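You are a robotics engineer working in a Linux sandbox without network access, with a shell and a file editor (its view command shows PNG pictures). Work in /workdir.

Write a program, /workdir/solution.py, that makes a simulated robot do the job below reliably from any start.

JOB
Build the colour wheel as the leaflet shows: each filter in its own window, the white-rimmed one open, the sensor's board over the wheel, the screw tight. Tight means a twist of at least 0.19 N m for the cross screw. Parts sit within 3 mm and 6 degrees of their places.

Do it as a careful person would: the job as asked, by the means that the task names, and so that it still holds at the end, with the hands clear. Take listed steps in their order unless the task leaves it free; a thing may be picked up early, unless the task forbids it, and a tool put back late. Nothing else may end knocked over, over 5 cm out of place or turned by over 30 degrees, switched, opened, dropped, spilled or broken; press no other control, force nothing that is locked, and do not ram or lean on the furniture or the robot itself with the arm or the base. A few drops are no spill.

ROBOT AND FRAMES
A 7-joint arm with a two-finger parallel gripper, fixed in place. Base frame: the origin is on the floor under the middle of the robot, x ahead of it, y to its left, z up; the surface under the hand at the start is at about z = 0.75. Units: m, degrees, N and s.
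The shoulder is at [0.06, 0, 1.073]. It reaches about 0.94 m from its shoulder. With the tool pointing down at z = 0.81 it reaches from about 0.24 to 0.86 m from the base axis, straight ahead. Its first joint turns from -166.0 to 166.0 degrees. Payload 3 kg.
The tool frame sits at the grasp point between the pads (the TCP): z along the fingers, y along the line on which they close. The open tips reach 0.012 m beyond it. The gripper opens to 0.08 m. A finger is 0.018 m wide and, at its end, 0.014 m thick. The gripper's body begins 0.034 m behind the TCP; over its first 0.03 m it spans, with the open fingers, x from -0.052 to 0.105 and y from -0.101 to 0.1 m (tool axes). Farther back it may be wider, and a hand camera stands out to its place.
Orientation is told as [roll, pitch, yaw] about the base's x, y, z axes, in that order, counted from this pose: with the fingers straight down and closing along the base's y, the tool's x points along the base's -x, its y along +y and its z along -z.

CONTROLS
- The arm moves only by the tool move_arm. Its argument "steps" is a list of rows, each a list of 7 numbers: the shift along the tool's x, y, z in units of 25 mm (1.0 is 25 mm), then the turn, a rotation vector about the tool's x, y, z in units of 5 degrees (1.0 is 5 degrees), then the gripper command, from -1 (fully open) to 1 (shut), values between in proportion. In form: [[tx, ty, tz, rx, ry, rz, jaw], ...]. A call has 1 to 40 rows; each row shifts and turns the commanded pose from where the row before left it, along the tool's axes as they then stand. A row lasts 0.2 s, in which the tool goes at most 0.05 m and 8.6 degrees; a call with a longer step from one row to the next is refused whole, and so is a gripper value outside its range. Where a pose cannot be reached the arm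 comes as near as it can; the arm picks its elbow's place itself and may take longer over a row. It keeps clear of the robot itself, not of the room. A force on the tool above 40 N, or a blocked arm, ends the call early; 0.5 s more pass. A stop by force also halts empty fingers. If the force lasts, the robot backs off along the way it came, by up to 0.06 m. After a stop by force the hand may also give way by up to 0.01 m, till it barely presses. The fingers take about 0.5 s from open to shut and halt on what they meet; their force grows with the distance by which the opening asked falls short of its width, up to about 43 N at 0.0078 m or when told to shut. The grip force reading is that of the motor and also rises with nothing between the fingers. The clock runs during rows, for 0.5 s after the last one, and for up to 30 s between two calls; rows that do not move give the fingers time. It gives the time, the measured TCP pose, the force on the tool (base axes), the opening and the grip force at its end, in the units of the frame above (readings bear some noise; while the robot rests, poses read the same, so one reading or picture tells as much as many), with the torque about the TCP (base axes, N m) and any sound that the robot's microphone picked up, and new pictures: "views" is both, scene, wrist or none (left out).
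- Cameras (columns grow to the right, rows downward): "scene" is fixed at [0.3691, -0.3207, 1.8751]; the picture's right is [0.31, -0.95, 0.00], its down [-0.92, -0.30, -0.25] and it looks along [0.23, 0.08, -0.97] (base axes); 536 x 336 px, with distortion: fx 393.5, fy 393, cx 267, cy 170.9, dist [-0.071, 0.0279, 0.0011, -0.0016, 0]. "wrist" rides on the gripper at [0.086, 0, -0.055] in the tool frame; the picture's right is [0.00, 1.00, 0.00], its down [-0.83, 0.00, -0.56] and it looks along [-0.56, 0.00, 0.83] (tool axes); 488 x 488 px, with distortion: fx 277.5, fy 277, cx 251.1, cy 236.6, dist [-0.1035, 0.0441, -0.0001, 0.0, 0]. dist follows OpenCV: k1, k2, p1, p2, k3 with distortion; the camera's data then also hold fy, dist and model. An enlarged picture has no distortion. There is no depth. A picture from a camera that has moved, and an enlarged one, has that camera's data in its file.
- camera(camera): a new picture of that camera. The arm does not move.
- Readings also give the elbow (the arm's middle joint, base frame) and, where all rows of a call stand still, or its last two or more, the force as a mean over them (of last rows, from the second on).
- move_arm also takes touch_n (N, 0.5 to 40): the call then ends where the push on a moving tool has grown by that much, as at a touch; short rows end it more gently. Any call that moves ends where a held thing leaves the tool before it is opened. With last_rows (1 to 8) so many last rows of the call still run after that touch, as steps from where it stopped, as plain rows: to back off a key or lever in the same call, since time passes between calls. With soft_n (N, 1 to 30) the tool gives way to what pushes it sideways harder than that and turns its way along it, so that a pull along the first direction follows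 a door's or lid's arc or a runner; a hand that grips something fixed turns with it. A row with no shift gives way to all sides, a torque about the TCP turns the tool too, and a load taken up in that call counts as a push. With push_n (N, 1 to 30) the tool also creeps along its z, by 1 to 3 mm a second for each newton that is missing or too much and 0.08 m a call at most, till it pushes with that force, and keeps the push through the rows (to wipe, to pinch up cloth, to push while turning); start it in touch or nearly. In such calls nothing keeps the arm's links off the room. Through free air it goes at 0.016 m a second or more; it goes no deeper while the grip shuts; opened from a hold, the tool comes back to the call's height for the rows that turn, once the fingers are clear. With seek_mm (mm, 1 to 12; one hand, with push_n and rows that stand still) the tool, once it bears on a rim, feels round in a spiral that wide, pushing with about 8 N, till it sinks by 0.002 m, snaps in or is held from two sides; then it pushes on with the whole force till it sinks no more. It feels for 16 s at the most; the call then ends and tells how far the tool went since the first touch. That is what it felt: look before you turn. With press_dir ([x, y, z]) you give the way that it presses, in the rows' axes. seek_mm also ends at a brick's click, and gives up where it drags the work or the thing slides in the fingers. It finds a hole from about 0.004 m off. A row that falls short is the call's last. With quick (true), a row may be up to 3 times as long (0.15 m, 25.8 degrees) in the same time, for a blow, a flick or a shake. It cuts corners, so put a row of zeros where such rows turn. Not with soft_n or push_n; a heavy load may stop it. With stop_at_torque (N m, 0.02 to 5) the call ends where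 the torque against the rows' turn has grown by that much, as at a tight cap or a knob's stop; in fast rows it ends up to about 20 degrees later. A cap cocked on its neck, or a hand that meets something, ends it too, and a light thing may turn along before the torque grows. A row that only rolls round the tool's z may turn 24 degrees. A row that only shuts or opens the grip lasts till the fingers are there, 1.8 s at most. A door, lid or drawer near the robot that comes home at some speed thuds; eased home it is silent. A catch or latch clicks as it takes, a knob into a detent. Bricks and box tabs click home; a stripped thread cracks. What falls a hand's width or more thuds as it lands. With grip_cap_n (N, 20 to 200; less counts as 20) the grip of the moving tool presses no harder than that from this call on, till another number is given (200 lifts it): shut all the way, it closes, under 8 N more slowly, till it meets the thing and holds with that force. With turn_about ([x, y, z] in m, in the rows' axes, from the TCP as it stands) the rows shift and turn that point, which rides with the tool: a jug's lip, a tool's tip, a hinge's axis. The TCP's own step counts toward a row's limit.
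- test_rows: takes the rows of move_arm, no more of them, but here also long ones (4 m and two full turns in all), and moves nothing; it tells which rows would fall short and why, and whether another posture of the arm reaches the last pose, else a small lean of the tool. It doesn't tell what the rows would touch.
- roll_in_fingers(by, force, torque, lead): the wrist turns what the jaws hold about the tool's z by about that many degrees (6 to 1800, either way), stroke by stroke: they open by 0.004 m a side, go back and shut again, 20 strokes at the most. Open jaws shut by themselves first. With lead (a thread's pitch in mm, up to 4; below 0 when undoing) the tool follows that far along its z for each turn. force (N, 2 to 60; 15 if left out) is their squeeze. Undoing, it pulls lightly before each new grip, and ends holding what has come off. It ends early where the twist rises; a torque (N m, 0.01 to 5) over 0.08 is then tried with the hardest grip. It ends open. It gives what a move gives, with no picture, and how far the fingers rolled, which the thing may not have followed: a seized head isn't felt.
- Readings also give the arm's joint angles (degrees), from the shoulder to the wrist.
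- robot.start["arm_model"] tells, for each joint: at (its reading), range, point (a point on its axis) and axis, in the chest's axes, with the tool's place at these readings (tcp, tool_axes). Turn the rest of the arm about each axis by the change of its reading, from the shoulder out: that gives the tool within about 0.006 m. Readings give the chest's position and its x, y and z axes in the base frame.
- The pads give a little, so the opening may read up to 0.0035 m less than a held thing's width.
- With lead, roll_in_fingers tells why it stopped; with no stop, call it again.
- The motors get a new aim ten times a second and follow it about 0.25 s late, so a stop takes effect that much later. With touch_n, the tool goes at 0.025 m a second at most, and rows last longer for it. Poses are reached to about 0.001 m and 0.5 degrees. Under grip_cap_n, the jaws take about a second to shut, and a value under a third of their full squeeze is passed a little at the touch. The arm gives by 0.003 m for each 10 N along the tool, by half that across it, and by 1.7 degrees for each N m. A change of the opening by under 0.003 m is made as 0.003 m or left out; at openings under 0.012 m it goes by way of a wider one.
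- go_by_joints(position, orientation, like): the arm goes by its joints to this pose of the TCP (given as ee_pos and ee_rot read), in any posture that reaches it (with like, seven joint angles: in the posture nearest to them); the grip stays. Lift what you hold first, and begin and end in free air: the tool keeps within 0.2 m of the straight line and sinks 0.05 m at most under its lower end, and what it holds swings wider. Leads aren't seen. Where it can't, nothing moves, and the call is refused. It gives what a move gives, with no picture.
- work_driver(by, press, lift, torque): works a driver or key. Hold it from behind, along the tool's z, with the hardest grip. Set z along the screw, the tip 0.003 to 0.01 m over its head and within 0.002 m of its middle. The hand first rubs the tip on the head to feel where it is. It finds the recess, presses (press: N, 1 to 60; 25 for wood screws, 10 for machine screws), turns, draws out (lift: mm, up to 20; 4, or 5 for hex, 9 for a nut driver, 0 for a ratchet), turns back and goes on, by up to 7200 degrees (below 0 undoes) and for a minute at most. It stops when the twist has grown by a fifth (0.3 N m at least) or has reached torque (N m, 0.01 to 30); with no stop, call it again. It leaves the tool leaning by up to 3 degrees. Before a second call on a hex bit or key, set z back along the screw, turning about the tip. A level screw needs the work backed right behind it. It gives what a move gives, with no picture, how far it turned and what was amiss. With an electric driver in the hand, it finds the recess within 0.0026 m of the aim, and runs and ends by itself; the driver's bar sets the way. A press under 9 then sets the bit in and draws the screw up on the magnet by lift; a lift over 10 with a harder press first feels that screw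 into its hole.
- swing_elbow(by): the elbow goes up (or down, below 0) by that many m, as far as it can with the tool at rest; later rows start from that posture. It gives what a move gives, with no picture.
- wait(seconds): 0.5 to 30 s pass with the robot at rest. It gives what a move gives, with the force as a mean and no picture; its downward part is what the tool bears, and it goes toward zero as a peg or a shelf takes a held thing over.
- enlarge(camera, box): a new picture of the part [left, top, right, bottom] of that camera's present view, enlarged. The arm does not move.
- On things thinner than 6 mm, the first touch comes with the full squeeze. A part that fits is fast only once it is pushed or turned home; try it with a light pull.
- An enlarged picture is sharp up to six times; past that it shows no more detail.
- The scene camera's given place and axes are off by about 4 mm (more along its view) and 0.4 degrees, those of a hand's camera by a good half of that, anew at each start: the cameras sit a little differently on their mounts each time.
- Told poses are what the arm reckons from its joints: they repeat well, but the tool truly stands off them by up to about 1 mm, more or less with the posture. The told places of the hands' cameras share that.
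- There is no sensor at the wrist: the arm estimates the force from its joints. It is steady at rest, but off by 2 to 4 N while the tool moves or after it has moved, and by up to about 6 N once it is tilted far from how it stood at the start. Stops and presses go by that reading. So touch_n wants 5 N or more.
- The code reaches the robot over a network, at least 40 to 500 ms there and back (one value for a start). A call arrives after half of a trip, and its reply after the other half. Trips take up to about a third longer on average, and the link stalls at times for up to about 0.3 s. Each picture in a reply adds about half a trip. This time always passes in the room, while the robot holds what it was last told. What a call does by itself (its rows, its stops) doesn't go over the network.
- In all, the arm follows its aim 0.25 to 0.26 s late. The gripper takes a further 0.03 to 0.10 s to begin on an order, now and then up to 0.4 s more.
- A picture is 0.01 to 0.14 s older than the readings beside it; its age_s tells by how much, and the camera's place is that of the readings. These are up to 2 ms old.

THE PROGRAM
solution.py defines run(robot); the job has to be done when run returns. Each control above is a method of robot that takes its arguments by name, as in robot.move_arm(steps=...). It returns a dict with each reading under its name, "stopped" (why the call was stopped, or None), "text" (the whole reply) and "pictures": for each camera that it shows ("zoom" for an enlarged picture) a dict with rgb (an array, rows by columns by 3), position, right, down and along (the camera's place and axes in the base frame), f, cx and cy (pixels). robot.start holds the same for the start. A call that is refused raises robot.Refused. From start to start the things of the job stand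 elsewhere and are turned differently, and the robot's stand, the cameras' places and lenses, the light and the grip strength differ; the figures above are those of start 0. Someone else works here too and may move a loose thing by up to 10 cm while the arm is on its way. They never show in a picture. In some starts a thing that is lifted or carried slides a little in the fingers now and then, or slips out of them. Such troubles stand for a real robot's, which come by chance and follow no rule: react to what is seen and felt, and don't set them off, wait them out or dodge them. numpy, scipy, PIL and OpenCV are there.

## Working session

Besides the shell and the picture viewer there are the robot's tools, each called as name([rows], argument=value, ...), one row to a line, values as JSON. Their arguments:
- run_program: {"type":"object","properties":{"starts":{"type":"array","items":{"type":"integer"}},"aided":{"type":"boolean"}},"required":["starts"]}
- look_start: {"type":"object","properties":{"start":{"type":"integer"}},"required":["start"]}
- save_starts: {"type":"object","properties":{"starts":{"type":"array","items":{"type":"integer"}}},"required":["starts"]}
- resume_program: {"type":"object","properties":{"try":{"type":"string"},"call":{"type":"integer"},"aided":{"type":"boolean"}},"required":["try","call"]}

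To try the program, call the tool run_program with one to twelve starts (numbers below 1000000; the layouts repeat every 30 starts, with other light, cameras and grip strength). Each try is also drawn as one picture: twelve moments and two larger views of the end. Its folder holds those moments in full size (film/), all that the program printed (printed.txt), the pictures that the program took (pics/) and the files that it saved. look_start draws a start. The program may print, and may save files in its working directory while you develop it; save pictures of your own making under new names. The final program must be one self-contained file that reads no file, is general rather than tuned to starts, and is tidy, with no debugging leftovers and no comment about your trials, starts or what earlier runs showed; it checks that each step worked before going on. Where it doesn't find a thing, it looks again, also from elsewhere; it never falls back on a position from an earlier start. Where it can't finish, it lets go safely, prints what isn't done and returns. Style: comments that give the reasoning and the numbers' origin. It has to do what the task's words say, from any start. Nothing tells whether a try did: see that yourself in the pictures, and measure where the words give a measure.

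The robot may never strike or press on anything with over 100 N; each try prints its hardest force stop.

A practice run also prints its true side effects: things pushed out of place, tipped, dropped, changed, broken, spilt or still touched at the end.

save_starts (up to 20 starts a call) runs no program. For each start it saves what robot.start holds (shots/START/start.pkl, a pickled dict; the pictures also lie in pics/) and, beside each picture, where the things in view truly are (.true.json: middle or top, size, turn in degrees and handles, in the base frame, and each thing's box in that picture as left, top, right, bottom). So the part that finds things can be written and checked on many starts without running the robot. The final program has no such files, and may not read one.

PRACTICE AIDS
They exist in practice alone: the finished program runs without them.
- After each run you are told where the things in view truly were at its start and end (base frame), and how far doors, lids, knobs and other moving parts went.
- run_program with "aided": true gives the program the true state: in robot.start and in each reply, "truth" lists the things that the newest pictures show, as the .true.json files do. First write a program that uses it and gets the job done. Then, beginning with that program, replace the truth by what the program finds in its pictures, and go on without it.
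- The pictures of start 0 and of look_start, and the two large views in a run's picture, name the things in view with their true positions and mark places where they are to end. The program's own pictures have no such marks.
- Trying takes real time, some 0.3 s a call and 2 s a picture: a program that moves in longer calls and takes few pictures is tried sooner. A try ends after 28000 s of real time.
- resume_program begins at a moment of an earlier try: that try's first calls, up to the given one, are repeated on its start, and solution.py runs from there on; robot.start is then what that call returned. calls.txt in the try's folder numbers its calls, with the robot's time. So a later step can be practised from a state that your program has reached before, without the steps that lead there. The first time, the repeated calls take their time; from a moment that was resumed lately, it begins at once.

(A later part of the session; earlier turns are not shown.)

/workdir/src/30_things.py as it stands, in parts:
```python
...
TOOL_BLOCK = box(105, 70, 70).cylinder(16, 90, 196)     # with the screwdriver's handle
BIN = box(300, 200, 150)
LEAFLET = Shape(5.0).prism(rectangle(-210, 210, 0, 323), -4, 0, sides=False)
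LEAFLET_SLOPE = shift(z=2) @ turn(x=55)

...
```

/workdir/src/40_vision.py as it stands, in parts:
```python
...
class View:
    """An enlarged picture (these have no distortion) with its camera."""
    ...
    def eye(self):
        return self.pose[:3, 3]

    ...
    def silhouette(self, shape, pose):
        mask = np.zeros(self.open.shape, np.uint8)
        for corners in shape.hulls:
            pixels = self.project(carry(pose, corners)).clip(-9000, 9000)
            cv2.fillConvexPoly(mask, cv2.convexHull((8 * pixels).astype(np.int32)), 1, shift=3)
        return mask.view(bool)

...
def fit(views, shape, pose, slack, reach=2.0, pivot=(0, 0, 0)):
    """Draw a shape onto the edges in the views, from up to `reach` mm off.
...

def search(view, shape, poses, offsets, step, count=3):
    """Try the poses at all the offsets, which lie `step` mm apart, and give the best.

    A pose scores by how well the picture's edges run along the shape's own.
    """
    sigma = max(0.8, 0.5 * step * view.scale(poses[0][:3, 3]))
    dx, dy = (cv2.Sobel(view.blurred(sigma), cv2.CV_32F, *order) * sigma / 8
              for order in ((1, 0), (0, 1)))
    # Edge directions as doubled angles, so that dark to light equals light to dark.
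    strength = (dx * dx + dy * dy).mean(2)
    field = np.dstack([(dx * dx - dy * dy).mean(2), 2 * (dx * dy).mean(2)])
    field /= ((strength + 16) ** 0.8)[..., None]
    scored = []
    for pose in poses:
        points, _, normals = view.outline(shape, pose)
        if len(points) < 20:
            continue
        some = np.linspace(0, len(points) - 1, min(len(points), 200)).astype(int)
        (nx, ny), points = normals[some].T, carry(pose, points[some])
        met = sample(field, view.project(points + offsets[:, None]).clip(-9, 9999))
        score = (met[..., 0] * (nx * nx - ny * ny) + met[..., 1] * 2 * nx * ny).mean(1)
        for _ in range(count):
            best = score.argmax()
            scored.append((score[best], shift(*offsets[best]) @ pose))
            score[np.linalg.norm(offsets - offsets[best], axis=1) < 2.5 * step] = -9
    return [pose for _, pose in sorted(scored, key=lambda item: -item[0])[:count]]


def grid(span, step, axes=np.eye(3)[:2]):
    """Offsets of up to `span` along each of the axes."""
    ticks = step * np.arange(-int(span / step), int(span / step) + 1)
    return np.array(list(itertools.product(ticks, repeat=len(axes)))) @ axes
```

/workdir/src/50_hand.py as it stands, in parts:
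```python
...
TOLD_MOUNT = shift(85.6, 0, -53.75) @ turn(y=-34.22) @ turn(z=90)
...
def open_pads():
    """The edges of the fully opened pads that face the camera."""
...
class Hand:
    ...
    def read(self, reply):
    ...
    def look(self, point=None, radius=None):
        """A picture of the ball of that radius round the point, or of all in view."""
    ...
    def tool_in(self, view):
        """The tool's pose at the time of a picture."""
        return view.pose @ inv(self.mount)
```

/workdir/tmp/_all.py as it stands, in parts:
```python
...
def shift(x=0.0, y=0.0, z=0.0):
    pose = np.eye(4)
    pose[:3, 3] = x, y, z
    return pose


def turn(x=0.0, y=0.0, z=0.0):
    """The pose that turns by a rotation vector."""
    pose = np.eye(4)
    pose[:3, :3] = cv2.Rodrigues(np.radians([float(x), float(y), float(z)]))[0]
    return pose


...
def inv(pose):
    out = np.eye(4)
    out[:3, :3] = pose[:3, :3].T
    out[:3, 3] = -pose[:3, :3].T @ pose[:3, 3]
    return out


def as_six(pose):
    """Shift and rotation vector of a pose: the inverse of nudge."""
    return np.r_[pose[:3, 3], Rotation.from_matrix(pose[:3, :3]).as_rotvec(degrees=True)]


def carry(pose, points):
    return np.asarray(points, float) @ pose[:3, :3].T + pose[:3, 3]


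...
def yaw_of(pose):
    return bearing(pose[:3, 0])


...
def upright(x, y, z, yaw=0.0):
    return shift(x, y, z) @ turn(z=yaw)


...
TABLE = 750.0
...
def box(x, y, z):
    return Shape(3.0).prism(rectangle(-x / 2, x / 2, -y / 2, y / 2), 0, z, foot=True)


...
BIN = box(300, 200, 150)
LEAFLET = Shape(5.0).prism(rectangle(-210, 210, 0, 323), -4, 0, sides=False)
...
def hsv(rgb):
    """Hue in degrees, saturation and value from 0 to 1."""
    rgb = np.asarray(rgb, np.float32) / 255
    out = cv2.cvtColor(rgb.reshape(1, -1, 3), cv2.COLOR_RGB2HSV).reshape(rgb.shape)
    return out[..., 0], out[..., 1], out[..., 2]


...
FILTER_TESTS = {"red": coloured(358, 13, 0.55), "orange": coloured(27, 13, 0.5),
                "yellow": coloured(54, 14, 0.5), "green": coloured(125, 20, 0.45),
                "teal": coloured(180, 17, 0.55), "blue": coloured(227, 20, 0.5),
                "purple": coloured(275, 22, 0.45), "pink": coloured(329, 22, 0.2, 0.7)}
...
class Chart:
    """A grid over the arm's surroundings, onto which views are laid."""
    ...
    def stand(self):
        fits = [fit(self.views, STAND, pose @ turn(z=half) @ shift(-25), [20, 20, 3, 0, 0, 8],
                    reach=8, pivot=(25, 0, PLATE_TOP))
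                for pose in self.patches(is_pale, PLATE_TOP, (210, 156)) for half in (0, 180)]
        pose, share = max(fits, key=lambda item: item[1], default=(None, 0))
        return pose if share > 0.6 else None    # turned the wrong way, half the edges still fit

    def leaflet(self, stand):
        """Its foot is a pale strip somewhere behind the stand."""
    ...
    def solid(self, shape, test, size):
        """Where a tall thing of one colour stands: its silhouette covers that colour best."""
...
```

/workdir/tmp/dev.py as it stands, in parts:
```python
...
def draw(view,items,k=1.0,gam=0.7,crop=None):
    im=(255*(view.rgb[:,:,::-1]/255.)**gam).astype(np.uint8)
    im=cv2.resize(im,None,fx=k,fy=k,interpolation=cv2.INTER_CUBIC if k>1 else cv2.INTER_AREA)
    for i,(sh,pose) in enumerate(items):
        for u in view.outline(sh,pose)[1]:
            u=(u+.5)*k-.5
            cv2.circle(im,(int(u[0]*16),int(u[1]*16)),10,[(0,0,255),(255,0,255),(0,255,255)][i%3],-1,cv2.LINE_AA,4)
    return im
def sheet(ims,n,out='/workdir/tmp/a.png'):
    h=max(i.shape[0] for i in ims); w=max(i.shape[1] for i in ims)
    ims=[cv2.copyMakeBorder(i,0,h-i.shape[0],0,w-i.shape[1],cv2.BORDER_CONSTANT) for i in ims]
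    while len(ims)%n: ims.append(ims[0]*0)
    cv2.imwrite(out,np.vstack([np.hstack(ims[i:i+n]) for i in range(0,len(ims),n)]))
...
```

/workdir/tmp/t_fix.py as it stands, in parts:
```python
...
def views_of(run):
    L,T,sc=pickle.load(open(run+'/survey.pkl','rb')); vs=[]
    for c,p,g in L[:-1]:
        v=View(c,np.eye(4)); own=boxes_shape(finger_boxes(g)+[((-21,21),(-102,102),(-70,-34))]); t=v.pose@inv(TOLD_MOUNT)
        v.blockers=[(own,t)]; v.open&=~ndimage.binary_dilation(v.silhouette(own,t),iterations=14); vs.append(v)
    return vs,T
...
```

```bash
cd /workdir && cat src/50_hand.py src/60_survey.py tmp/dev.py tmp/x_survey.py tmp/t_fix.py tmp/cat.py
```

```text
# ----------------------------------------------------------------------------
# The arm and its camera.
# ----------------------------------------------------------------------------

FINGERS_DOWN = np.diag([-1.0, 1.0, -1.0, 1.0])
TIP = 11.5              # the fingertips reach this far beyond the TCP
PAD = 9.0               # half of a finger's width
FULL_GAP = 80.0
# The hand camera in the tool's frame as the robot tells it; calibration corrects it.
TOLD_MOUNT = shift(85.6, 0, -53.75) @ turn(y=-34.22) @ turn(z=90)


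class Trouble(Exception):
    """A step has not worked; the message says what was seen or felt."""


def tool_pose(point, yaw, lean=0.0):
    """The camera faces along `yaw`; a lean swings the fingers on in that direction."""
    return shift(*point) @ turn(z=yaw) @ turn(y=-lean) @ FINGERS_DOWN


def swing_of(pose):
    """The shortest turn (a rotation vector) from straight down to the tool's z."""
    axis = np.cross(-UP, pose[:3, 2])
    return unit(axis) * np.degrees(np.arctan2(length(axis), -pose[2, 2]))


def finger_boxes(gap):
    """x, y and z ranges in the tool's frame: the pads, and the fingers that splay behind them."""
    return [(x, sorted(side * (gap / 2 + np.array(y))), z) for side in (-1, 1)
            for x, y, z in [((-PAD, PAD), (0, 14.5), (-3.4, TIP)), ((-10, 10), (8, 21), (-14, -3.4)),
                            ((-11, 11), (14, 27), (-26, -14)), ((-11, 11), (8, 27), (-36, -26))]]


PALM = ((-21, 21), (-102, 102), (-100, -34))
BODY_BOXES = [PALM,
              ((-30, 30), (-100, 100), (-115, -65)),
              ((-52, -25), (-18, 18), (-88, -46)),      # the box opposite the camera
              ((73, 106), (-15, 15), (-86, -49)),       # the camera
              ((30, 73), (-6, 6), (-100, -68))]         # its bracket


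def boxes_shape(boxes):
    shape = Shape(5.0)
    for x, y, z in boxes:
        shape.prism(rectangle(*x, *y), *z, top=False, sides=False)
    return shape


def boxes_cloud(boxes, spacing):
    """Points on the boxes' faces."""
    clouds = []
    for ranges in boxes:
        ticks = [np.linspace(a, b, int((b - a) / spacing) + 2) for a, b in ranges]
        points = np.stack(np.meshgrid(*ticks), -1).reshape(-1, 3)
        clouds.append(points[((points == points[0]) | (points == points[-1])).any(1)])
    return np.vstack(clouds)


def open_pads():
    """The edges of the fully opened pads that face the camera."""
    shape = Shape(0.5)
    for side in (-1, 1):
        inner, outer, heel = side * (FULL_GAP / 2 + np.array([1.5, 9.3, 8.4]))
        for x, z in [(8.9, TIP), (8.9, -3.4), (-8.9, -3.4)]:
            shape.line([x, inner, z], [x, heel, z])
        shape.line([8.9, outer, TIP], [8.9, outer, -3.4]).line([3, heel, -3.4], [-8.9, heel, -3.4])
    return shape


class Hand:
    """Moves the tool through poses and takes pictures with its camera."""

    def __init__(self, robot):
        self.robot = robot
        model = robot.start["arm_model"]
        joints = 1000 * np.array(model["point"])
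        self.shoulder = joints[0] + 1000 * np.array(robot.start["chest position"])
        self.upper_arm = length(joints[3] - joints[1])
        self.forearm = length(joints[5] - joints[3])
        to_tcp = 1000 * np.array(model["tcp"]) - joints[5]
        self.wrist_back = float(to_tcp @ model["axis"][6])
        self.wrist_aside = float(np.sqrt(to_tcp @ to_tcp - self.wrist_back ** 2))
        # The last joint turns against the yaw; this yaw is the middle of its range.
        self.easy_twist = -float(np.mean(model["range"][6]))
        self.lens = robot.start["pictures"]["wrist"]
        self.correction = np.eye(4)
        # The told places of tool and camera disagree by about 1 mm, the same all
        # over the table. The camera's are taken, as things are found with them.
        self.offset = np.zeros(3)
        self.opening = FULL_GAP
        self.read(robot.start)
        self.offset = (told_pose(self.lens) - self.pose @ TOLD_MOUNT)[:3, 3]
        self.read(robot.start)
        self.restart_aim()

    def read(self, reply):
        self.reply = reply
        self.pose = shift(*(1000 * np.array(reply["ee_pos"]) + self.offset))
        self.pose[:3, :3] = Rotation.from_euler("xyz", reply["ee_rot"], degrees=True).as_matrix()
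        self.pose = self.pose @ FINGERS_DOWN
        self.gap = 1000 * reply["finger_gap"]
        self.force = np.array(reply.get("mean force", reply["contact_force"]))
        return reply

    def restart_aim(self):
        """After a stop, rows go on from about where the tool stands."""
        self.aim = self.pose.copy()

    def wrist(self, pose):
        """Where the wrist joint is when the arm stretches out to a tool pose."""
        back = pose[:3, 3] - self.wrist_back * pose[:3, 2]
        inward = self.shoulder - back
        return back + self.wrist_aside * unit(inward - (inward @ pose[:3, 2]) * pose[:3, 2])

    def spare_reach(self, pose):
        return self.upper_arm + self.forearm - length(self.wrist(pose) - self.shoulder)

    def twist(self, pose):
        """About how far the last joint is from the middle of its range at a pose."""
        yaw = yaw_of(turn(*-swing_of(pose)) @ pose @ FINGERS_DOWN)
        return wrap(yaw - bearing(pose[:3, 3] - self.shoulder) - self.easy_twist)

    def posed(self, point, twist, swing):
        yaw = twist + self.easy_twist + bearing(point - self.shoulder)
        return shift(*point) @ turn(*swing) @ turn(z=yaw) @ FINGERS_DOWN

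    def between(self, start, end, spacing=30.0):
        """Poses along the straight line, turning the way that the last joint allows."""
        a, b = (np.r_[p[:3, 3], self.twist(p), swing_of(p)] for p in (start, end))
        n = int(max(length(b[:3] - a[:3]) / spacing, length(b[3:] - a[3:]) / 16)) + 1
        path = np.linspace(a, b, n + 1)
        out = path[:, :2] - self.shoulder[:2]
        radii = np.linalg.norm(out, axis=1, keepdims=True)
        # The line is bent outwards where it would pass close by the robot's own column.
        path[:, :2] += unit(out) * np.maximum(0, min(400, radii[0, 0], radii[-1, 0]) - radii)
        return [self.posed(v[:3], v[3], v[4:]) for v in path]

    def move(self, poses, pace=45.0, rest=0, **options):
        """Go through the poses, `pace` mm a row at most, then stand for `rest` rows.

        Tells whether the tool went all the way.
        """
        jaw = float(1 - 2 * self.opening / FULL_GAP)
        aims = [self.aim]
        for pose in poses:
            start, way = aims[-1], as_six(inv(aims[-1]) @ pose)
            n = int(max(length(way[:3]) / pace, length(way[3:]) / 8.4)) + 1
            aims += [start @ nudge(way * (i + 1) / n) for i in range(n)]
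        aims += [aims[-1]] * rest
        for first in range(0, len(aims) - 1, 40):
            part = aims[first:first + 41]
            steps = [[*map(float, as_six(inv(a) @ b) / [25, 25, 25, 5, 5, 5]), jaw]
                     for a, b in zip(part, part[1:])]
            reply = self.read(self.robot.move_arm(steps=steps, **options))
            self.aim = nudge(as_six(part[-1]))      # keeps rounding errors from piling up
            if reply["stopped"] or "out of reach" in reply["text"]:
                self.restart_aim()
                return False
        if "push_n" in options or "soft_n" in options:
            self.restart_aim()
        return True

    def set_jaw(self, opening, rest=2):
        self.opening = float(np.clip(opening, 0, FULL_GAP))
        self.move([], rest=rest)

    @property
    def mount(self):
        return TOLD_MOUNT @ self.correction

    def look(self, point=None, radius=None):
        """A picture of the ball of that radius round the point, or of all in view."""
        side = self.lens["rgb"].shape[0]
        middle, half = np.full(2, side / 2), side / 2
        if point is not None:
            x, y, z = carry(inv(self.pose @ self.mount), point)
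            z = max(z, 20.0)
            r2 = min((x * x + y * y) / z ** 2, 2.0)
            bend = 1 + self.lens["dist"][0] * r2 + self.lens["dist"][1] * r2 ** 2
            # Enlarging more than six times shows no more detail.
            half = np.clip(self.lens["f"] * radius / z * np.sqrt(1 + r2), side / 12, side / 2)
            middle = [self.lens["cx"], self.lens["cy"]] + self.lens["f"] * bend * np.r_[x, y] / z
            middle = np.clip(middle, half, side - half)
        frame = [float(v) for v in (*(middle - half), *(middle + half))]
        view = View(self.robot.enlarge(camera="wrist", box=frame)["pictures"]["zoom"],
                    self.correction)
        own = boxes_shape(finger_boxes(self.gap) + [((-21, 21), (-102, 102), (-70, -34))])
        view.blockers.append((own, self.tool_in(view)))
        # The margin covers the camera's misplacement, some 3 mm, before it is calibrated.
        view.open &= ~ndimage.binary_dilation(view.silhouette(own, self.tool_in(view)),
                                              iterations=14)
        return view

    def tool_in(self, view):
        """The tool's pose at the time of a picture."""
        return view.pose @ inv(self.mount)


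# ----------------------------------------------------------------------------
# Finding things on the table.
# ----------------------------------------------------------------------------

def table_bearings(picture, shoulder):
    """Between which directions from the shoulder the green table lies within reach."""
    angles, radii = np.meshgrid(np.arange(-140, 141, 2.0), np.arange(400, 881, 20.0))
    points = np.stack([shoulder[0] + radii * np.cos(np.radians(angles)),
                       shoulder[1] + radii * np.sin(np.radians(angles)), TABLE + 0 * radii], -1)
    view = View(picture, np.eye(4))     # the lens's slight distortion does not matter here
    green = is_table(*hsv(sample(cv2.blur(view.rgb, (3, 3)), view.project(points))))
    green &= view.shows(points.reshape(-1, 3)).reshape(green.shape)
    if green.sum() < 100:
        return -110.0, 110.0
    return tuple(np.percentile(angles[green], [6, 94]))


class Chart:
    """A grid over the arm's surroundings, onto which views are laid."""

    CELL = 4.0

    def __init__(self, views):
        self.views = views
        eyes = np.array([view.eye[:2] for view in views])
        low, high = eyes.min(0) - 500, eyes.max(0) + 500
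        self.xy = np.stack(np.meshgrid(np.arange(low[0], high[0], self.CELL),
                                       np.arange(low[1], high[1], self.CELL)), -1)

    def share(self, test, height):
        """For each cell at that height, the share of the views in which its colour passes."""
        points = np.dstack([self.xy, np.full(self.xy.shape[:2], TABLE + height)])
        votes = np.zeros((*self.xy.shape[:2], 2), np.float32)
        for view in self.views:
            marks = np.dstack([test(*hsv(view.rgb)) & view.open, view.open]).astype(np.float32)
            votes += sample(marks, view.project(points).clip(-9, 9999))
        return votes[..., 0] / np.maximum(votes[..., 1], 0.5)

    def patches(self, test, height, size, allowed=None, yaws=range(0, 180, 5), count=3):
        """The best places for a rectangle of a colour that has other colours round it."""
        share = self.share(test, height)
        rim = 16
        n = int((np.hypot(*size) / 2 + 1.5 * rim) / self.CELL)
        offsets = self.CELL * np.stack(np.meshgrid(*[np.arange(-n, n + 1)] * 2), -1)
        best, best_yaw = np.full(share.shape, -1.0), np.zeros(share.shape)
        for yaw in yaws:
            outside = (np.abs(offsets @ turn(z=yaw)[:2, :2]) - np.array(size) / 2).max(-1)
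            inner, ring = outside < 0, (outside >= 0) & (outside < rim)
            score = cv2.filter2D(share, -1, inner / inner.sum() - ring / ring.sum())
            best_yaw[score > best] = yaw
            best = np.maximum(best, score)
        if allowed is not None:
            best[~allowed(self.xy)] = -1
        found = []
        while len(found) < count and best.max() > 0.15:
            cell = np.unravel_index(best.argmax(), best.shape)
            found.append(upright(*self.xy[cell], TABLE, best_yaw[cell]))
            best[np.linalg.norm(self.xy - self.xy[cell], axis=-1) < max(size) / 2] = -1
        return found

    def table(self):
        """The outline of the table's top, as far as it was seen."""
        green = ndimage.binary_opening(self.share(is_table, 0) > 0.6, iterations=4)
        labels, _ = ndimage.label(green)
        sizes = np.bincount(labels[green], minlength=2)
        large = green & (sizes[labels] > 0.2 * sizes.max())
        return cv2.convexHull(self.xy[large].astype(np.float32))

    def stand(self):
        fits = [fit(self.views, STAND, pose @ turn(z=half) @ shift(-25), [20, 20, 3, 0, 0, 8],
                    reach=8, pivot=(25, 0, PLATE_TOP))
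                for pose in self.patches(is_pale, PLATE_TOP, (210, 156)) for half in (0, 180)]
        pose, share = max(fits, key=lambda item: item[1], default=(None, 0))
        return pose if share > 0.6 else None    # turned the wrong way, half the edges still fit

    def leaflet(self, stand):
        """Its foot is a pale strip somewhere behind the stand."""
        def behind(xy):
            return (np.abs((xy - stand[:2, 3]) @ stand[:2, :2] - [25, 280]) < [300, 170]).all(-1)

        fits = [fit(self.views, LEAFLET, foot @ shift(y=-22) @ LEAFLET_SLOPE, [15, 5, 8, 1, 2, 2], 8)
                for foot in self.patches(is_pale, 12, (420, 30), behind,
                                         yaw_of(stand) + np.arange(-30, 31, 2.0))]
        return max(fits, key=lambda item: item[1], default=(None, 0))[0]

    def solid(self, shape, test, size):
        """Where a tall thing of one colour stands: its silhouette covers that colour best."""
        gains = [(2.0 * test(*hsv(view.rgb)) - 1) * view.open for view in self.views]

        def cover(x, y, arc):       # the yaw is counted in mm along the thing's end
            pose = upright(x, y, TABLE, np.degrees(2 * arc / size[0]))
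            return sum(gain[view.silhouette(shape, pose)].sum()
                       for view, gain in zip(self.views, gains)
                       if carry(inv(view.pose) @ pose, shape.hulls[0])[:, 2].min() > 100), pose

        def climb(place, steps):
            best = cover(*place)
            for step in steps:
                moving = True
                while moving:
                    moving = False
                    for move in step * np.vstack([np.eye(3), -np.eye(3)]):
                        trial = cover(*(place + move))
                        if trial[0] > best[0]:
                            best, place, moving = trial, place + move, True
            return *best, place

        starts = [climb(np.r_[pose[:2, 3], np.radians(yaw) * size[0] / 2], [30, 12])
                  for pose in self.patches(test, size[2] / 2, size[:2], yaws=range(0, 180, 30),
                                           count=4) for yaw in (0, 60, 120)]
        if not starts:
            return None
        score, pose, _ = climb(max(starts, key=lambda item: item[0])[2], [6, 3, 1.5])
        return pose if score > 0 else None


class Blob:
    """Something small that lies on the table: its place, its width and its pixels' colours."""

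    def __init__(self, place, size, colours, range_):
        self.place, self.size, self.range = place, size, range_
        self.colours = hsv(colours)

    def unlike(self, part):
        """About 0 if the blob has the part's size and colours, 1 and more if it hasn't."""
        share = [np.mean(test(*self.colours)) for _, test in part.paint]
        if part is SENSOR:      # from the side, its black body shows more than its board
            share.insert(0, min(np.mean(is_dark(*self.colours)) * 2, share[1] * 3))
        width = 2 * np.sqrt(part.radius * (0.8 * part.radius + 0.3 * part.height))
        return 2 * abs(np.log(self.size / width)) + 3 * max(0.0, 0.5 - share[0])


def find_blobs(view, table, known):
    """What differs from the table in a view, leaving out the known things."""
    free = np.zeros(view.open.shape, np.uint8)
    pixels = np.stack(np.meshgrid(*map(np.arange, view.size)), -1)
    ground = view.on_plane(pixels, TABLE).reshape(-1, 3)
    top = Shape(1e3).prism(table[:, 0], 0, 2 * TABLE)
    free = view.open & (top.distance(ground) < -4).reshape(free.shape)
    for shape, pose in known:
        if carry(inv(view.pose) @ pose, np.vstack(shape.hulls))[:, 2].max() > 50:
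            free &= ~ndimage.binary_dilation(view.silhouette(shape, pose), iterations=3)
    green = free & is_table(*hsv(view.rgb))
    if green.sum() < 500:
        return []
    # In logarithms a shadow shifts all three channels alike and leaves the tint as it was.
    logs = np.log(cv2.GaussianBlur(view.rgb.astype(np.float32), (0, 0), 0.8) + 10)
    backdrop = np.median(logs[green], axis=0)
    for _ in range(2):
        change = logs - backdrop
        light = change.mean(2)
        odd = (np.linalg.norm(change - light[..., None], axis=2) > 0.13) | (light > 0.4)
        odd |= light < -0.75
        bare = (green & ~ndimage.binary_dilation(odd, iterations=2)).astype(np.float32)
        backdrop = backdrop + (cv2.blur(change * bare[..., None], (61, 61))
                               / (cv2.blur(bare, (61, 61))[..., None] + 0.02))
    odd = ndimage.binary_opening(odd & free, np.ones((2, 2)))
    labels, count = ndimage.label(ndimage.binary_fill_holes(
        ndimage.binary_closing(odd, iterations=2)))
    blobs = []
    for label in range(1, count + 1):
        inside = labels == label
        place = view.on_plane(pixels[inside].mean(0), TABLE + 9)
        slant = unit(place - view.eye) @ view.pose[:3, 2]
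        size = 2 * np.sqrt(inside.sum() * slant / np.pi) / view.scale(place)
        if 6 < size < 180 and (inside & odd).sum() > 8:
            blobs.append(Blob(place - 9 * UP, size, view.rgb[inside & odd],
                              length(place - view.eye)))
    return blobs


import glob,pickle,json,sys,os
_src=''.join(open(f).read() for f in sorted(glob.glob('/workdir/src/[0-9]*.py')))
open('/workdir/tmp/_all.py','w').write(_src)
exec(compile(_src,'/workdir/tmp/_all.py','exec'))
np.set_printoptions(precision=2,suppress=True,linewidth=170)
def loadpic(f):
    c=json.load(open(f.replace('.png','.json'))); c['rgb']=cv2.imread(f)[:,:,::-1].copy(); return c
def draw(view,items,k=1.0,gam=0.7,crop=None):
    im=(255*(view.rgb[:,:,::-1]/255.)**gam).astype(np.uint8)
    im=cv2.resize(im,None,fx=k,fy=k,interpolation=cv2.INTER_CUBIC if k>1 else cv2.INTER_AREA)
    for i,(sh,pose) in enumerate(items):
        for u in view.outline(sh,pose)[1]:
            u=(u+.5)*k-.5
            cv2.circle(im,(int(u[0]*16),int(u[1]*16)),10,[(0,0,255),(255,0,255),(0,255,255)][i%3],-1,cv2.LINE_AA,4)
    return im
def sheet(ims,n,out='/workdir/tmp/a.png'):
    h=max(i.shape[0] for i in ims); w=max(i.shape[1] for i in ims)
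    ims=[cv2.copyMakeBorder(i,0,h-i.shape[0],0,w-i.shape[1],cv2.BORDER_CONSTANT) for i in ims]
    while len(ims)%n: ims.append(ims[0]*0)
    cv2.imwrite(out,np.vstack([np.hstack(ims[i:i+n]) for i in range(0,len(ims),n)]))
def shapefit(make,par,groups,poses,slack,reaches=(1,.7,.5,.3,.2,.2,.2),fixed=(),psig=1.0):
    """groups: list of view lists, each with own pose. Fit dims jointly."""
    keys=[k for k in par if k not in fixed]; poses=[p.copy() for p in poses]; p0=[p.copy() for p in poses]
    for mm in reaches:
        sh=make(**par); alts=[]
        for k in keys:
            for e in (1e-4,-1e-4):
                s2=make(**{**par,k:par[k]+e})
                if len(s2.edges(np.array([100,0,100.]))[0])==len(sh.edges(np.array([100,0,100.]))[0]): break
            alts.append((s2,e))
        J=[];G=[];W=[];S=[]
        for gi,vs in enumerate(groups):
            for v in vs:
                pose=poses[gi]; eye=carry(inv(pose),v.eye); P,T=sh.edges(eye)
                keep=~sh.hides(P,eye)&v.shows(carry(pose,P))
                u=v.project(carry(pose,P)); al=v.project(carry(pose,P+.05*T))-u
                keep&=np.linalg.norm(al,axis=1)>0.0125*v.scale(pose[:3,3])
                if keep.sum()<5: continue
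                u=u[keep]; al=unit(al[keep]); n=np.c_[-al[:,1],al[:,0]]
                span=max(2,mm*v.scale(pose[:3,3])); g,w=find_edges(v,u,n,span)
                j=np.zeros((len(u),len(keys)+6*len(groups)))
                for i,(s2,e) in enumerate(alts):
                    P2=s2.edges(eye)[0]
                    if len(P2)==len(P): j[:,i]=((v.project(carry(pose,P2[keep]))-u)*n).sum(1)/e
                for i in range(6): j[:,len(keys)+6*gi+i]=((v.project(carry(pose@nudge(np.eye(6)[i]*1e-3),P[keep]))-u)*n).sum(1)/1e-3
                J.append(j);G.append(g);W.append(w);S.append(np.full(len(g),span))
        J,G,W,S=map(np.concatenate,(J,G,W,S)); x=np.zeros(J.shape[1])
        pr=np.r_[np.full(len(keys),psig),np.tile(slack,len(groups))]**-2.
        cur=np.r_[np.zeros(len(keys)),np.concatenate([as_six(inv(a)@b) for a,b in zip(p0,poses)])]
        for _ in range(4):
            w=W/(1+((G-J@x)/(.3*S))**2)/(.25*S)**2
            H=J.T@(J*w[:,None])+np.diag(pr); x=np.linalg.solve(H,J.T@(w*G)-pr*cur)
        for i,k in enumerate(keys): par[k]+=x[i]
        for gi in range(len(groups)): poses[gi]=poses[gi]@nudge(x[len(keys)+6*gi:][:6])
    r=G-J@x; print('rms',np.sqrt(np.average(r**2,weights=W)).round(2),'share',np.mean((W>.3)&(abs(r)<1)).round(2),' '.join(f'{k}={par[k]:.2f}' for k in par))
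    return par,poses
import pickle
def run(robot):
    h=Hand(robot); L=[]; T={}
    def note(o):
        for t in o.get('truth',[]): T[t['name']]=t
    note(robot.start)
    en=robot.enlarge
    class R:
        def __getattr__(s,n): return getattr(robot,n)
        def enlarge(s,**k):
            o=en(**k); note(o); L.append((o['pictures']['zoom'],h.pose.copy(),h.gap)); return o
    h.robot=R()
    lo,hi=table_bearings(robot.start['pictures']['scene'],h.shoulder)
    bs=np.linspace(lo,hi,int((hi-lo)/32)+2)
    b=bearing(h.pose[:3,3]-h.shoulder)
    if abs(b-hi)<abs(b-lo): bs=bs[::-1]
    h.move([shift(0,0,max(0,1075-h.pose[2,3]))@h.pose])
    for r,seq in((570,bs),(715,bs[::-1])):
        for b in seq:
            p=h.shoulder+r*heading(b); p[2]=1075
            ok=h.move(h.between(h.aim,tool_pose(p,b,-15),45)[1:],rest=1)
            if not ok: print(h.reply['text'])
            h.look()
    h.look(h.pose[:3,3],65)
    o=robot.camera(camera='scene'); note(o)
    pickle.dump((L,T,o['pictures']['scene']),open('survey.pkl','wb'))
from dev import *
import time
def views_of(run):
    L,T,sc=pickle.load(open(run+'/survey.pkl','rb')); vs=[]
    for c,p,g in L[:-1]:
        v=View(c,np.eye(4)); own=boxes_shape(finger_boxes(g)+[((-21,21),(-102,102),(-70,-34))]); t=v.pose@inv(TOLD_MOUNT)
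        v.blockers=[(own,t)]; v.open&=~ndimage.binary_dilation(v.silhouette(own,t),iterations=14); vs.append(v)
    return vs,T
if __name__=='__main__':
  ims=[]
  for run in sorted(glob.glob('../runs/009_*')):
    vs,T=views_of(run); t=time.time(); ch=Chart(vs)
    S=ch.stand(); tb=ch.table(); lf=ch.leaflet(S); bl=ch.solid(TOOL_BLOCK,is_wood,(105,70,70)); bn=ch.solid(BIN,is_blue,(300,200,150)); ho=ch.patches(is_wood,10,(52,40))[0]
    print(time.time()-t,bl[:2,3]-1000*np.array(T['cross screwdriver']['centre'][:2]),as_six(inv(S)@lf))
    items=[(STAND,S),(LEAFLET,lf),(TOOL_BLOCK,bl),(HOLDER,ho),(BIN,bn),(FOOT,S)]
    B=sum([find_blobs(v,tb,items) for v in vs],[])
    tp={p.name:1000*np.array(T[p.name]['centre'][:2]) for p in PARTS}
    for p in PARTS:
        own=[round(float(b.unlike(p)),1) for b in B if length(b.place[:2]-tp[p.name])<15]; oth=min(b.unlike(p) for b in B if length(b.place[:2]-tp[p.name])>15+p.radius)
        print(p.name[:6],own,round(oth,1),end='; ')
    print('\n false',[(b.place[:2].round(),round(b.size)) for b in B if min(length(b.place[:2]-tp[p.name])-p.radius for p in PARTS)>10])
    ims+=[draw(vs[i],items,1,.8)[200:] for i in np.argsort([length(v.eye-bn[:3,3]) for v in vs])[:1]]
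  sheet(ims,3)
import sys,cv2,numpy as np
# cat.py out ncols files...
out=sys.argv[1]; n=int(sys.argv[2]); ims=[cv2.imread(f) for f in sys.argv[3:]]
h=max(i.shape[0] for i in ims); w=max(i.shape[1] for i in ims)
ims=[cv2.copyMakeBorder(i,0,h-i.shape[0],0,w-i.shape[1],cv2.BORDER_CONSTANT) for i in ims]
while len(ims)%n: ims.append(ims[0]*0)
cv2.imwrite(out,np.vstack([np.hstack(ims[i:i+n]) for i in range(0,len(ims),n)]))
```

```bash
cd /workdir/tmp && sed -i 's/is_blue/FILTER_TESTS["blue"]/' t_fix.py && python3 t_fix.py
```

```text
6.391737937927246 [-3.3 -0.4] [-41.55 229.93   3.37  59.77  -0.37  -0.91]
shaft  [0.1, 0.2, 0.2, 0.2, 0.2] 0.2; wheel  [0.0, 0.0] 1.2; green  [0.1, 0.1] 1.4; yellow [0.3, 0.3, 0.2, 0.3, 0.3] 1.6; orange [0.3, 0.3, 0.3, 0.1, 0.3, 0.2] 1.6; red fi [0.3, 0.3, 0.2, 0.2] 1.6; pink f [0.3, 0.4, 0.2, 0.4, 0.3] 1.6; purple [0.1, 0.2, 0.1, 1.4, 0.2, 0.1] 1.6; blue f [0.2, 0.2, 0.2, 0.2] 0.2; teal f [0.2, 0.2, 0.5, 0.2, 0.2] 1.6; retain [0.2, 0.0, 0.1, 0.1, 0.1] 1.2; cross  [0.2, 0.5, 0.4] 0.7; coolin [0.3, 0.3, 0.3, 0.3] 0.0; home s [1.4, 1.3, 1.7, 1.5] 0.4; 
 false [(array([ 916., -520.]), 24), (array([ 887., -678.]), 32), (array([1009., -513.]), 12), (array([1047., -493.]), 14), (array([936.,  43.]), 40), (array([ 910., -547.]), 61), (array([ 920., -546.]), 42), (array([ 890., -700.]), 59), (array([1031., -512.]), 25), (array([ 884., -681.]), 41)]
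5.897042751312256 [-2.2 -1.3] [ 24.97 218.98   0.11  59.1    0.64   1.09]
shaft  [0.2, 0.1, 0.1, 0.8] 0.0; wheel  [0.0, 0.1] 0.7; green  [0.1, 0.2, 0.2, 0.1] 0.8; yellow [0.3, 0.4, 0.3, 0.3, 0.3, 0.5] 1.6; orange [0.3, 0.3, 0.1] 1.6; red fi [0.3, 0.3, 0.2, 0.1] 1.6; pink f [0.1, 0.4, 0.3, 0.3, 0.3] 1.6; purple [0.2, 0.2, 0.2, 0.2] 1.6; blue f [0.2, 0.3, 0.2, 0.2] 1.6; teal f [0.2, 0.3, 0.3, 0.2, 0.2, 0.9] 1.6; retain [0.0, 0.0, 0.1, 0.0] 0.4; cross  [0.2, 0.4, 0.1, 0.2, 0.5, 1.4] 0.3; coolin [0.4, 0.3, 0.3, 0.3] 0.7; home s [1.5, 1.1, 1.2, 1.2] 0.8; 
 false [(array([ 691., -579.]), 25), (array([ 413., -984.]), 33), (array([ 291., -688.]), 7), (array([ 244., -991.]), 7), (array([  420., -1008.]), 7), (array([ 728., -644.]), 89)]
5.034635305404663 [-0.9 -1.6] [-21.66 251.76   3.45  59.19  -1.39  -1.62]
shaft  [0.0, 0.0, 0.0, 0.1] 0.2; wheel  [0.1, 0.1, 0.0] 2.0; green  [0.5, 0.1, 0.0, 0.2, 0.1] 0.0; yellow [0.2, 0.2] 1.5; orange [0.2, 0.2, 0.2, 2.6] 1.5; red fi [0.2, 0.1, 0.3, 0.2] 1.5; pink f [0.2, 0.2, 0.1, 0.2] 1.5; purple [0.2, 0.2, 0.1, 0.1] 1.5; blue f [0.2, 0.2, 0.1, 0.2] 1.0; teal f [0.2, 0.2, 3.0] 1.5; retain [0.0, 0.0] 0.9; cross  [0.8, 0.8, 0.6, 0.5] 0.3; coolin [0.3, 0.4, 0.3, 0.3] 0.6; home s [1.6, 0.7, 0.7, 2.0] 0.2; 
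 false [(array([995.,  68.]), 46), (array([ 878., -582.]), 33), (array([1036., -425.]), 57), (array([ 869., -663.]), 22), (array([ 883., -590.]), 32), (array([1064., -432.]), 58), (array([913.,  79.]), 13)]
```

View /workdir/start0/pics/000_scene.png

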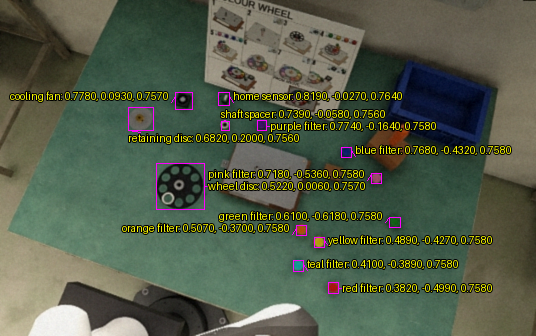

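View /workdir/tmp/a.png

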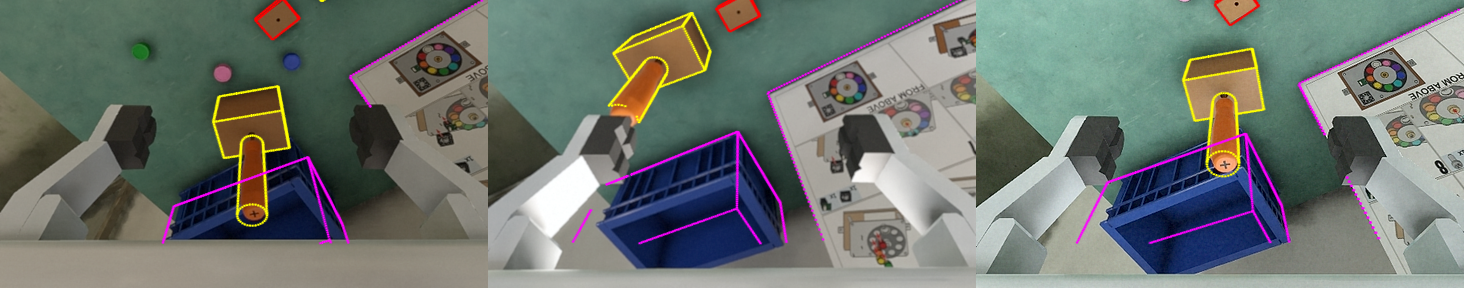

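```bash
cd /workdir/tmp && cat > m_bin.py <<'E'
from t_fix import *
from scipy.optimize import minimize
ims=[]
for run in sorted(glob.glob('../runs/009_*')):
    vs,T=views_of(run); ch=Chart(vs)
    sc=pickle.load(open(run+'/survey.pkl','rb'))[2]
    K=np.array([[sc['f'],0,sc['cx']],[0,sc['fy'],sc['cy']],[0,0,1]]); sc=dict(sc); sc['rgb']=cv2.undistort(np.asarray(sc['rgb']),K,np.array(sc['dist']))
    sv=View(sc,np.eye(4))
    bn=ch.solid(BIN,FILTER_TESTS['blue'],(300,200,150))
    al=vs+[sv]
    gains=[(2.0*FILTER_TESTS['blue'](*hsv(v.rgb))-1)*v.open for v in al]; gains[-1]*=4
    def cost(p):
        sh=box(*p[3:]); pose=upright(p[0],p[1],TABLE,p[2]/3)
        return -sum(g[v.silhouette(sh,pose)].sum() for v,g in zip(al,gains) if carry(inv(v.pose)@pose,sh.hulls[0])[:,2].min()>100)
    p=np.r_[bn[:2,3],3*yaw_of(bn),300,200,150]
    for _ in range(3):
        p=minimize(cost,p,method='Nelder-Mead',options=dict(initial_simplex=np.vstack([p,p+25*np.eye(6)]),maxfev=500)).x
    S=ch.stand(); lf=ch.leaflet(S)
    print(p, as_six(inv(S)@upright(p[0],p[1],TABLE,p[2]/3)))
    items=[(box(*p[3:]),upright(p[0],p[1],TABLE,p[2]/3)),(LEAFLET,lf)]
    ims+=[draw(sv,items,1,.8)]
    print([k for k in T])
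sheet(ims,3)
E
python3 m_bin.py
```

```text
[ 983.75 -664.1   259.14  264.27  184.66   73.59] [464.52 358.68   1.8    0.     0.   176.17]
['shaft spacer', 'wheel disc', 'red filter', 'orange filter', 'yellow filter', 'green filter', 'teal filter', 'blue filter', 'purple filter', 'pink filter', 'retaining disc', 'home sensor', 'cooling fan', 'cross screw', 'screw holder', 'cross screwdriver', 'leaflet']
[  291.08 -1068.77   126.89   252.15   136.65   121.2 ] [446.67 338.06  -1.82   0.     0.   177.4 ]
['shaft spacer', 'wheel disc', 'red filter', 'orange filter', 'yellow filter', 'green filter', 'teal filter', 'blue filter', 'purple filter', 'pink filter', 'retaining disc', 'home sensor', 'cooling fan', 'cross screw', 'leaflet', 'cross screwdriver', 'screw holder', 'tool block']
[ 988.91 -605.31  266.24  258.5   186.3    79.6 ] [453.26 366.69  -3.57   0.     0.   178.94]
['shaft spacer', 'wheel disc', 'red filter', 'orange filter', 'yellow filter', 'green filter', 'teal filter', 'blue filter', 'purple filter', 'pink filter', 'retaining disc', 'home sensor', 'cooling fan', 'leaflet', 'cross screw', 'cross screwdriver', 'screw holder']
```

View /workdir/tmp/a.png

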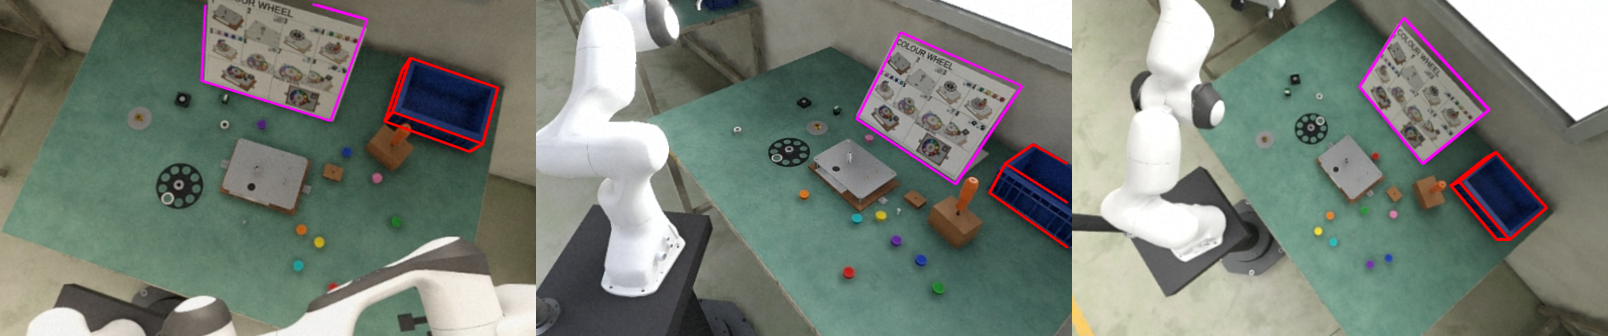

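```bash
cd /workdir && python3 - <<'E'
import re
def sub(f,a,b):
    s=open(f).read(); assert s.count(a)==1,(f,a,s.count(a)); open(f,'w').write(s.replace(a,b))
sub('src/30_things.py','BIN = box(300, 200, 150)','BIN = box(260, 170, 110)')
sub('src/30_things.py','-4, 0, sides=False)\nLEAFLET_SLOPE = shift(z=2) @ turn(x=55)','-30, 0, foot=False, sides=False)\nLEAFLET_SLOPE = shift(z=2) @ turn(x=60)')
sub('src/50_hand.py','''        return view.pose @ inv(self.mount)
''','''        return view.pose @ inv(self.mount)

    def calibrate(self):
        """Find where the camera truly sits, from how it sees the open pads."""
        view, pads = self.look(self.pose[:3, 3], 65), open_pads()
        view.blockers.clear()
        guesses = search(view, pads, [self.tool_in(view)], grid(6.5, 0.8, view.pose[:3, :3].T), 0.8, 6)
        tool, share = best_fit([view], pads, guesses, [3, 3, 3, 0, 0, 0.3], reach=0.8)
        if share > 0.4:
            self.correction = inv(TOLD_MOUNT) @ inv(tool) @ view.pose
        return share
''')
sub('src/40_vision.py','''def search(view''','''def best_fit(views, shape, guesses, *settings, **named):
    return max((fit(views, shape, guess, *settings, **named) for guess in guesses),
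               key=lambda item: item[1], default=(None, 0.0))


def search(view''')
E
cat > tmp/ed.py <<'E'
def sub(f,a,b):
    import glob
    f=glob.glob('/workdir/src/%s*'%f)[0] if '/' not in f else f
    s=open(f).read(); assert s.count(a)==1,(f,a,s.count(a)); open(f,'w').write(s.replace(a,b))
E
cd tmp && cat > t_cal.py <<'E'
from t_fix import *
ims=[]
for run in sorted(glob.glob('../runs/009_*')):
    L=pickle.load(open(run+'/survey.pkl','rb'))[0]
    view=View(L[-1][0],np.eye(4)); pads=open_pads(); t=time.time()
    guesses = search(view, pads, [view.pose@inv(TOLD_MOUNT)], grid(6.5, 0.8, view.pose[:3, :3].T), 0.8, 6)
    for g in guesses:
        tool,share=fit([view],pads,g,[3,3,3,0,0,.3],reach=.8); print('  ',round(share,2),as_six(inv(TOLD_MOUNT)@inv(tool)@view.pose))
    tool,share=best_fit([view],pads,guesses,[3,3,3,0,0,.3],reach=.8); C=inv(TOLD_MOUNT)@inv(tool)@view.pose
    ims.append(draw(view,[(pads,tool)],1,.6)[130:330])
    vs,T=views_of(run)
    print(time.time()-t,as_six(Chart(vs).stand()))
    for v in vs: v.pose=v.told@C
    print(as_six(Chart(vs).stand()))
sheet(ims,3)
E
python3 t_cal.py
```

```text
   0.9 [-0.19  1.01 -1.32 -0.   -0.11  0.16]
   0.57 [-3.28  2.56  3.07 -0.    0.1  -0.15]
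   0.9 [-0.19  1.01 -1.32 -0.   -0.11  0.16]
   0.9 [-0.19  1.01 -1.31 -0.   -0.11  0.16]
   0.9 [-0.19  1.01 -1.32  0.   -0.11  0.16]
   0.9 [-0.19  1.01 -1.32 -0.   -0.11  0.16]
0.4299483299255371 [ 623.37 -200.89  748.2     0.      0.    -89.79]
[ 623.66 -201.73  749.79   -0.     -0.    -90.06]
   0.91 [ 1.7  -1.56  3.03 -0.   -0.25  0.37]
   0.64 [-1.55  0.16  7.11 -0.   -0.02  0.02]
   0.91 [ 1.69 -1.57  3.01 -0.   -0.25  0.36]
   0.54 [-3.75 -4.66 -4.57 -0.    0.07 -0.11]
   0.6 [ 4.36  0.29  7.3  -0.   -0.31  0.46]
   0.73 [ 1.3  -1.9   2.24  0.   -0.27  0.4 ]
0.38223743438720703 [ 368.89 -514.03  751.82   -0.     -0.   -135.1 ]
[ 368.89 -513.19  748.7    -0.     -0.   -135.53]
   0.98 [ 0.54 -1.61  4.61  0.    0.05 -0.08]
   0.9 [ 0.07 -1.92  3.88 -0.    0.06 -0.09]
   0.84 [ 1.03 -1.93  3.9   0.    0.04 -0.06]
   0.59 [-4.17 -5.03 -3.04  0.    0.08 -0.12]
   0.98 [ 0.54 -1.61  4.61  0.    0.05 -0.08]
   0.6 [ 2.32 -2.74  2.14 -0.   -0.03  0.04]
0.34054136276245117 [ 623.77 -150.8   753.57   -0.     -0.    -90.2 ]
[ 623.99 -150.08  748.65   -0.     -0.    -90.11]
```

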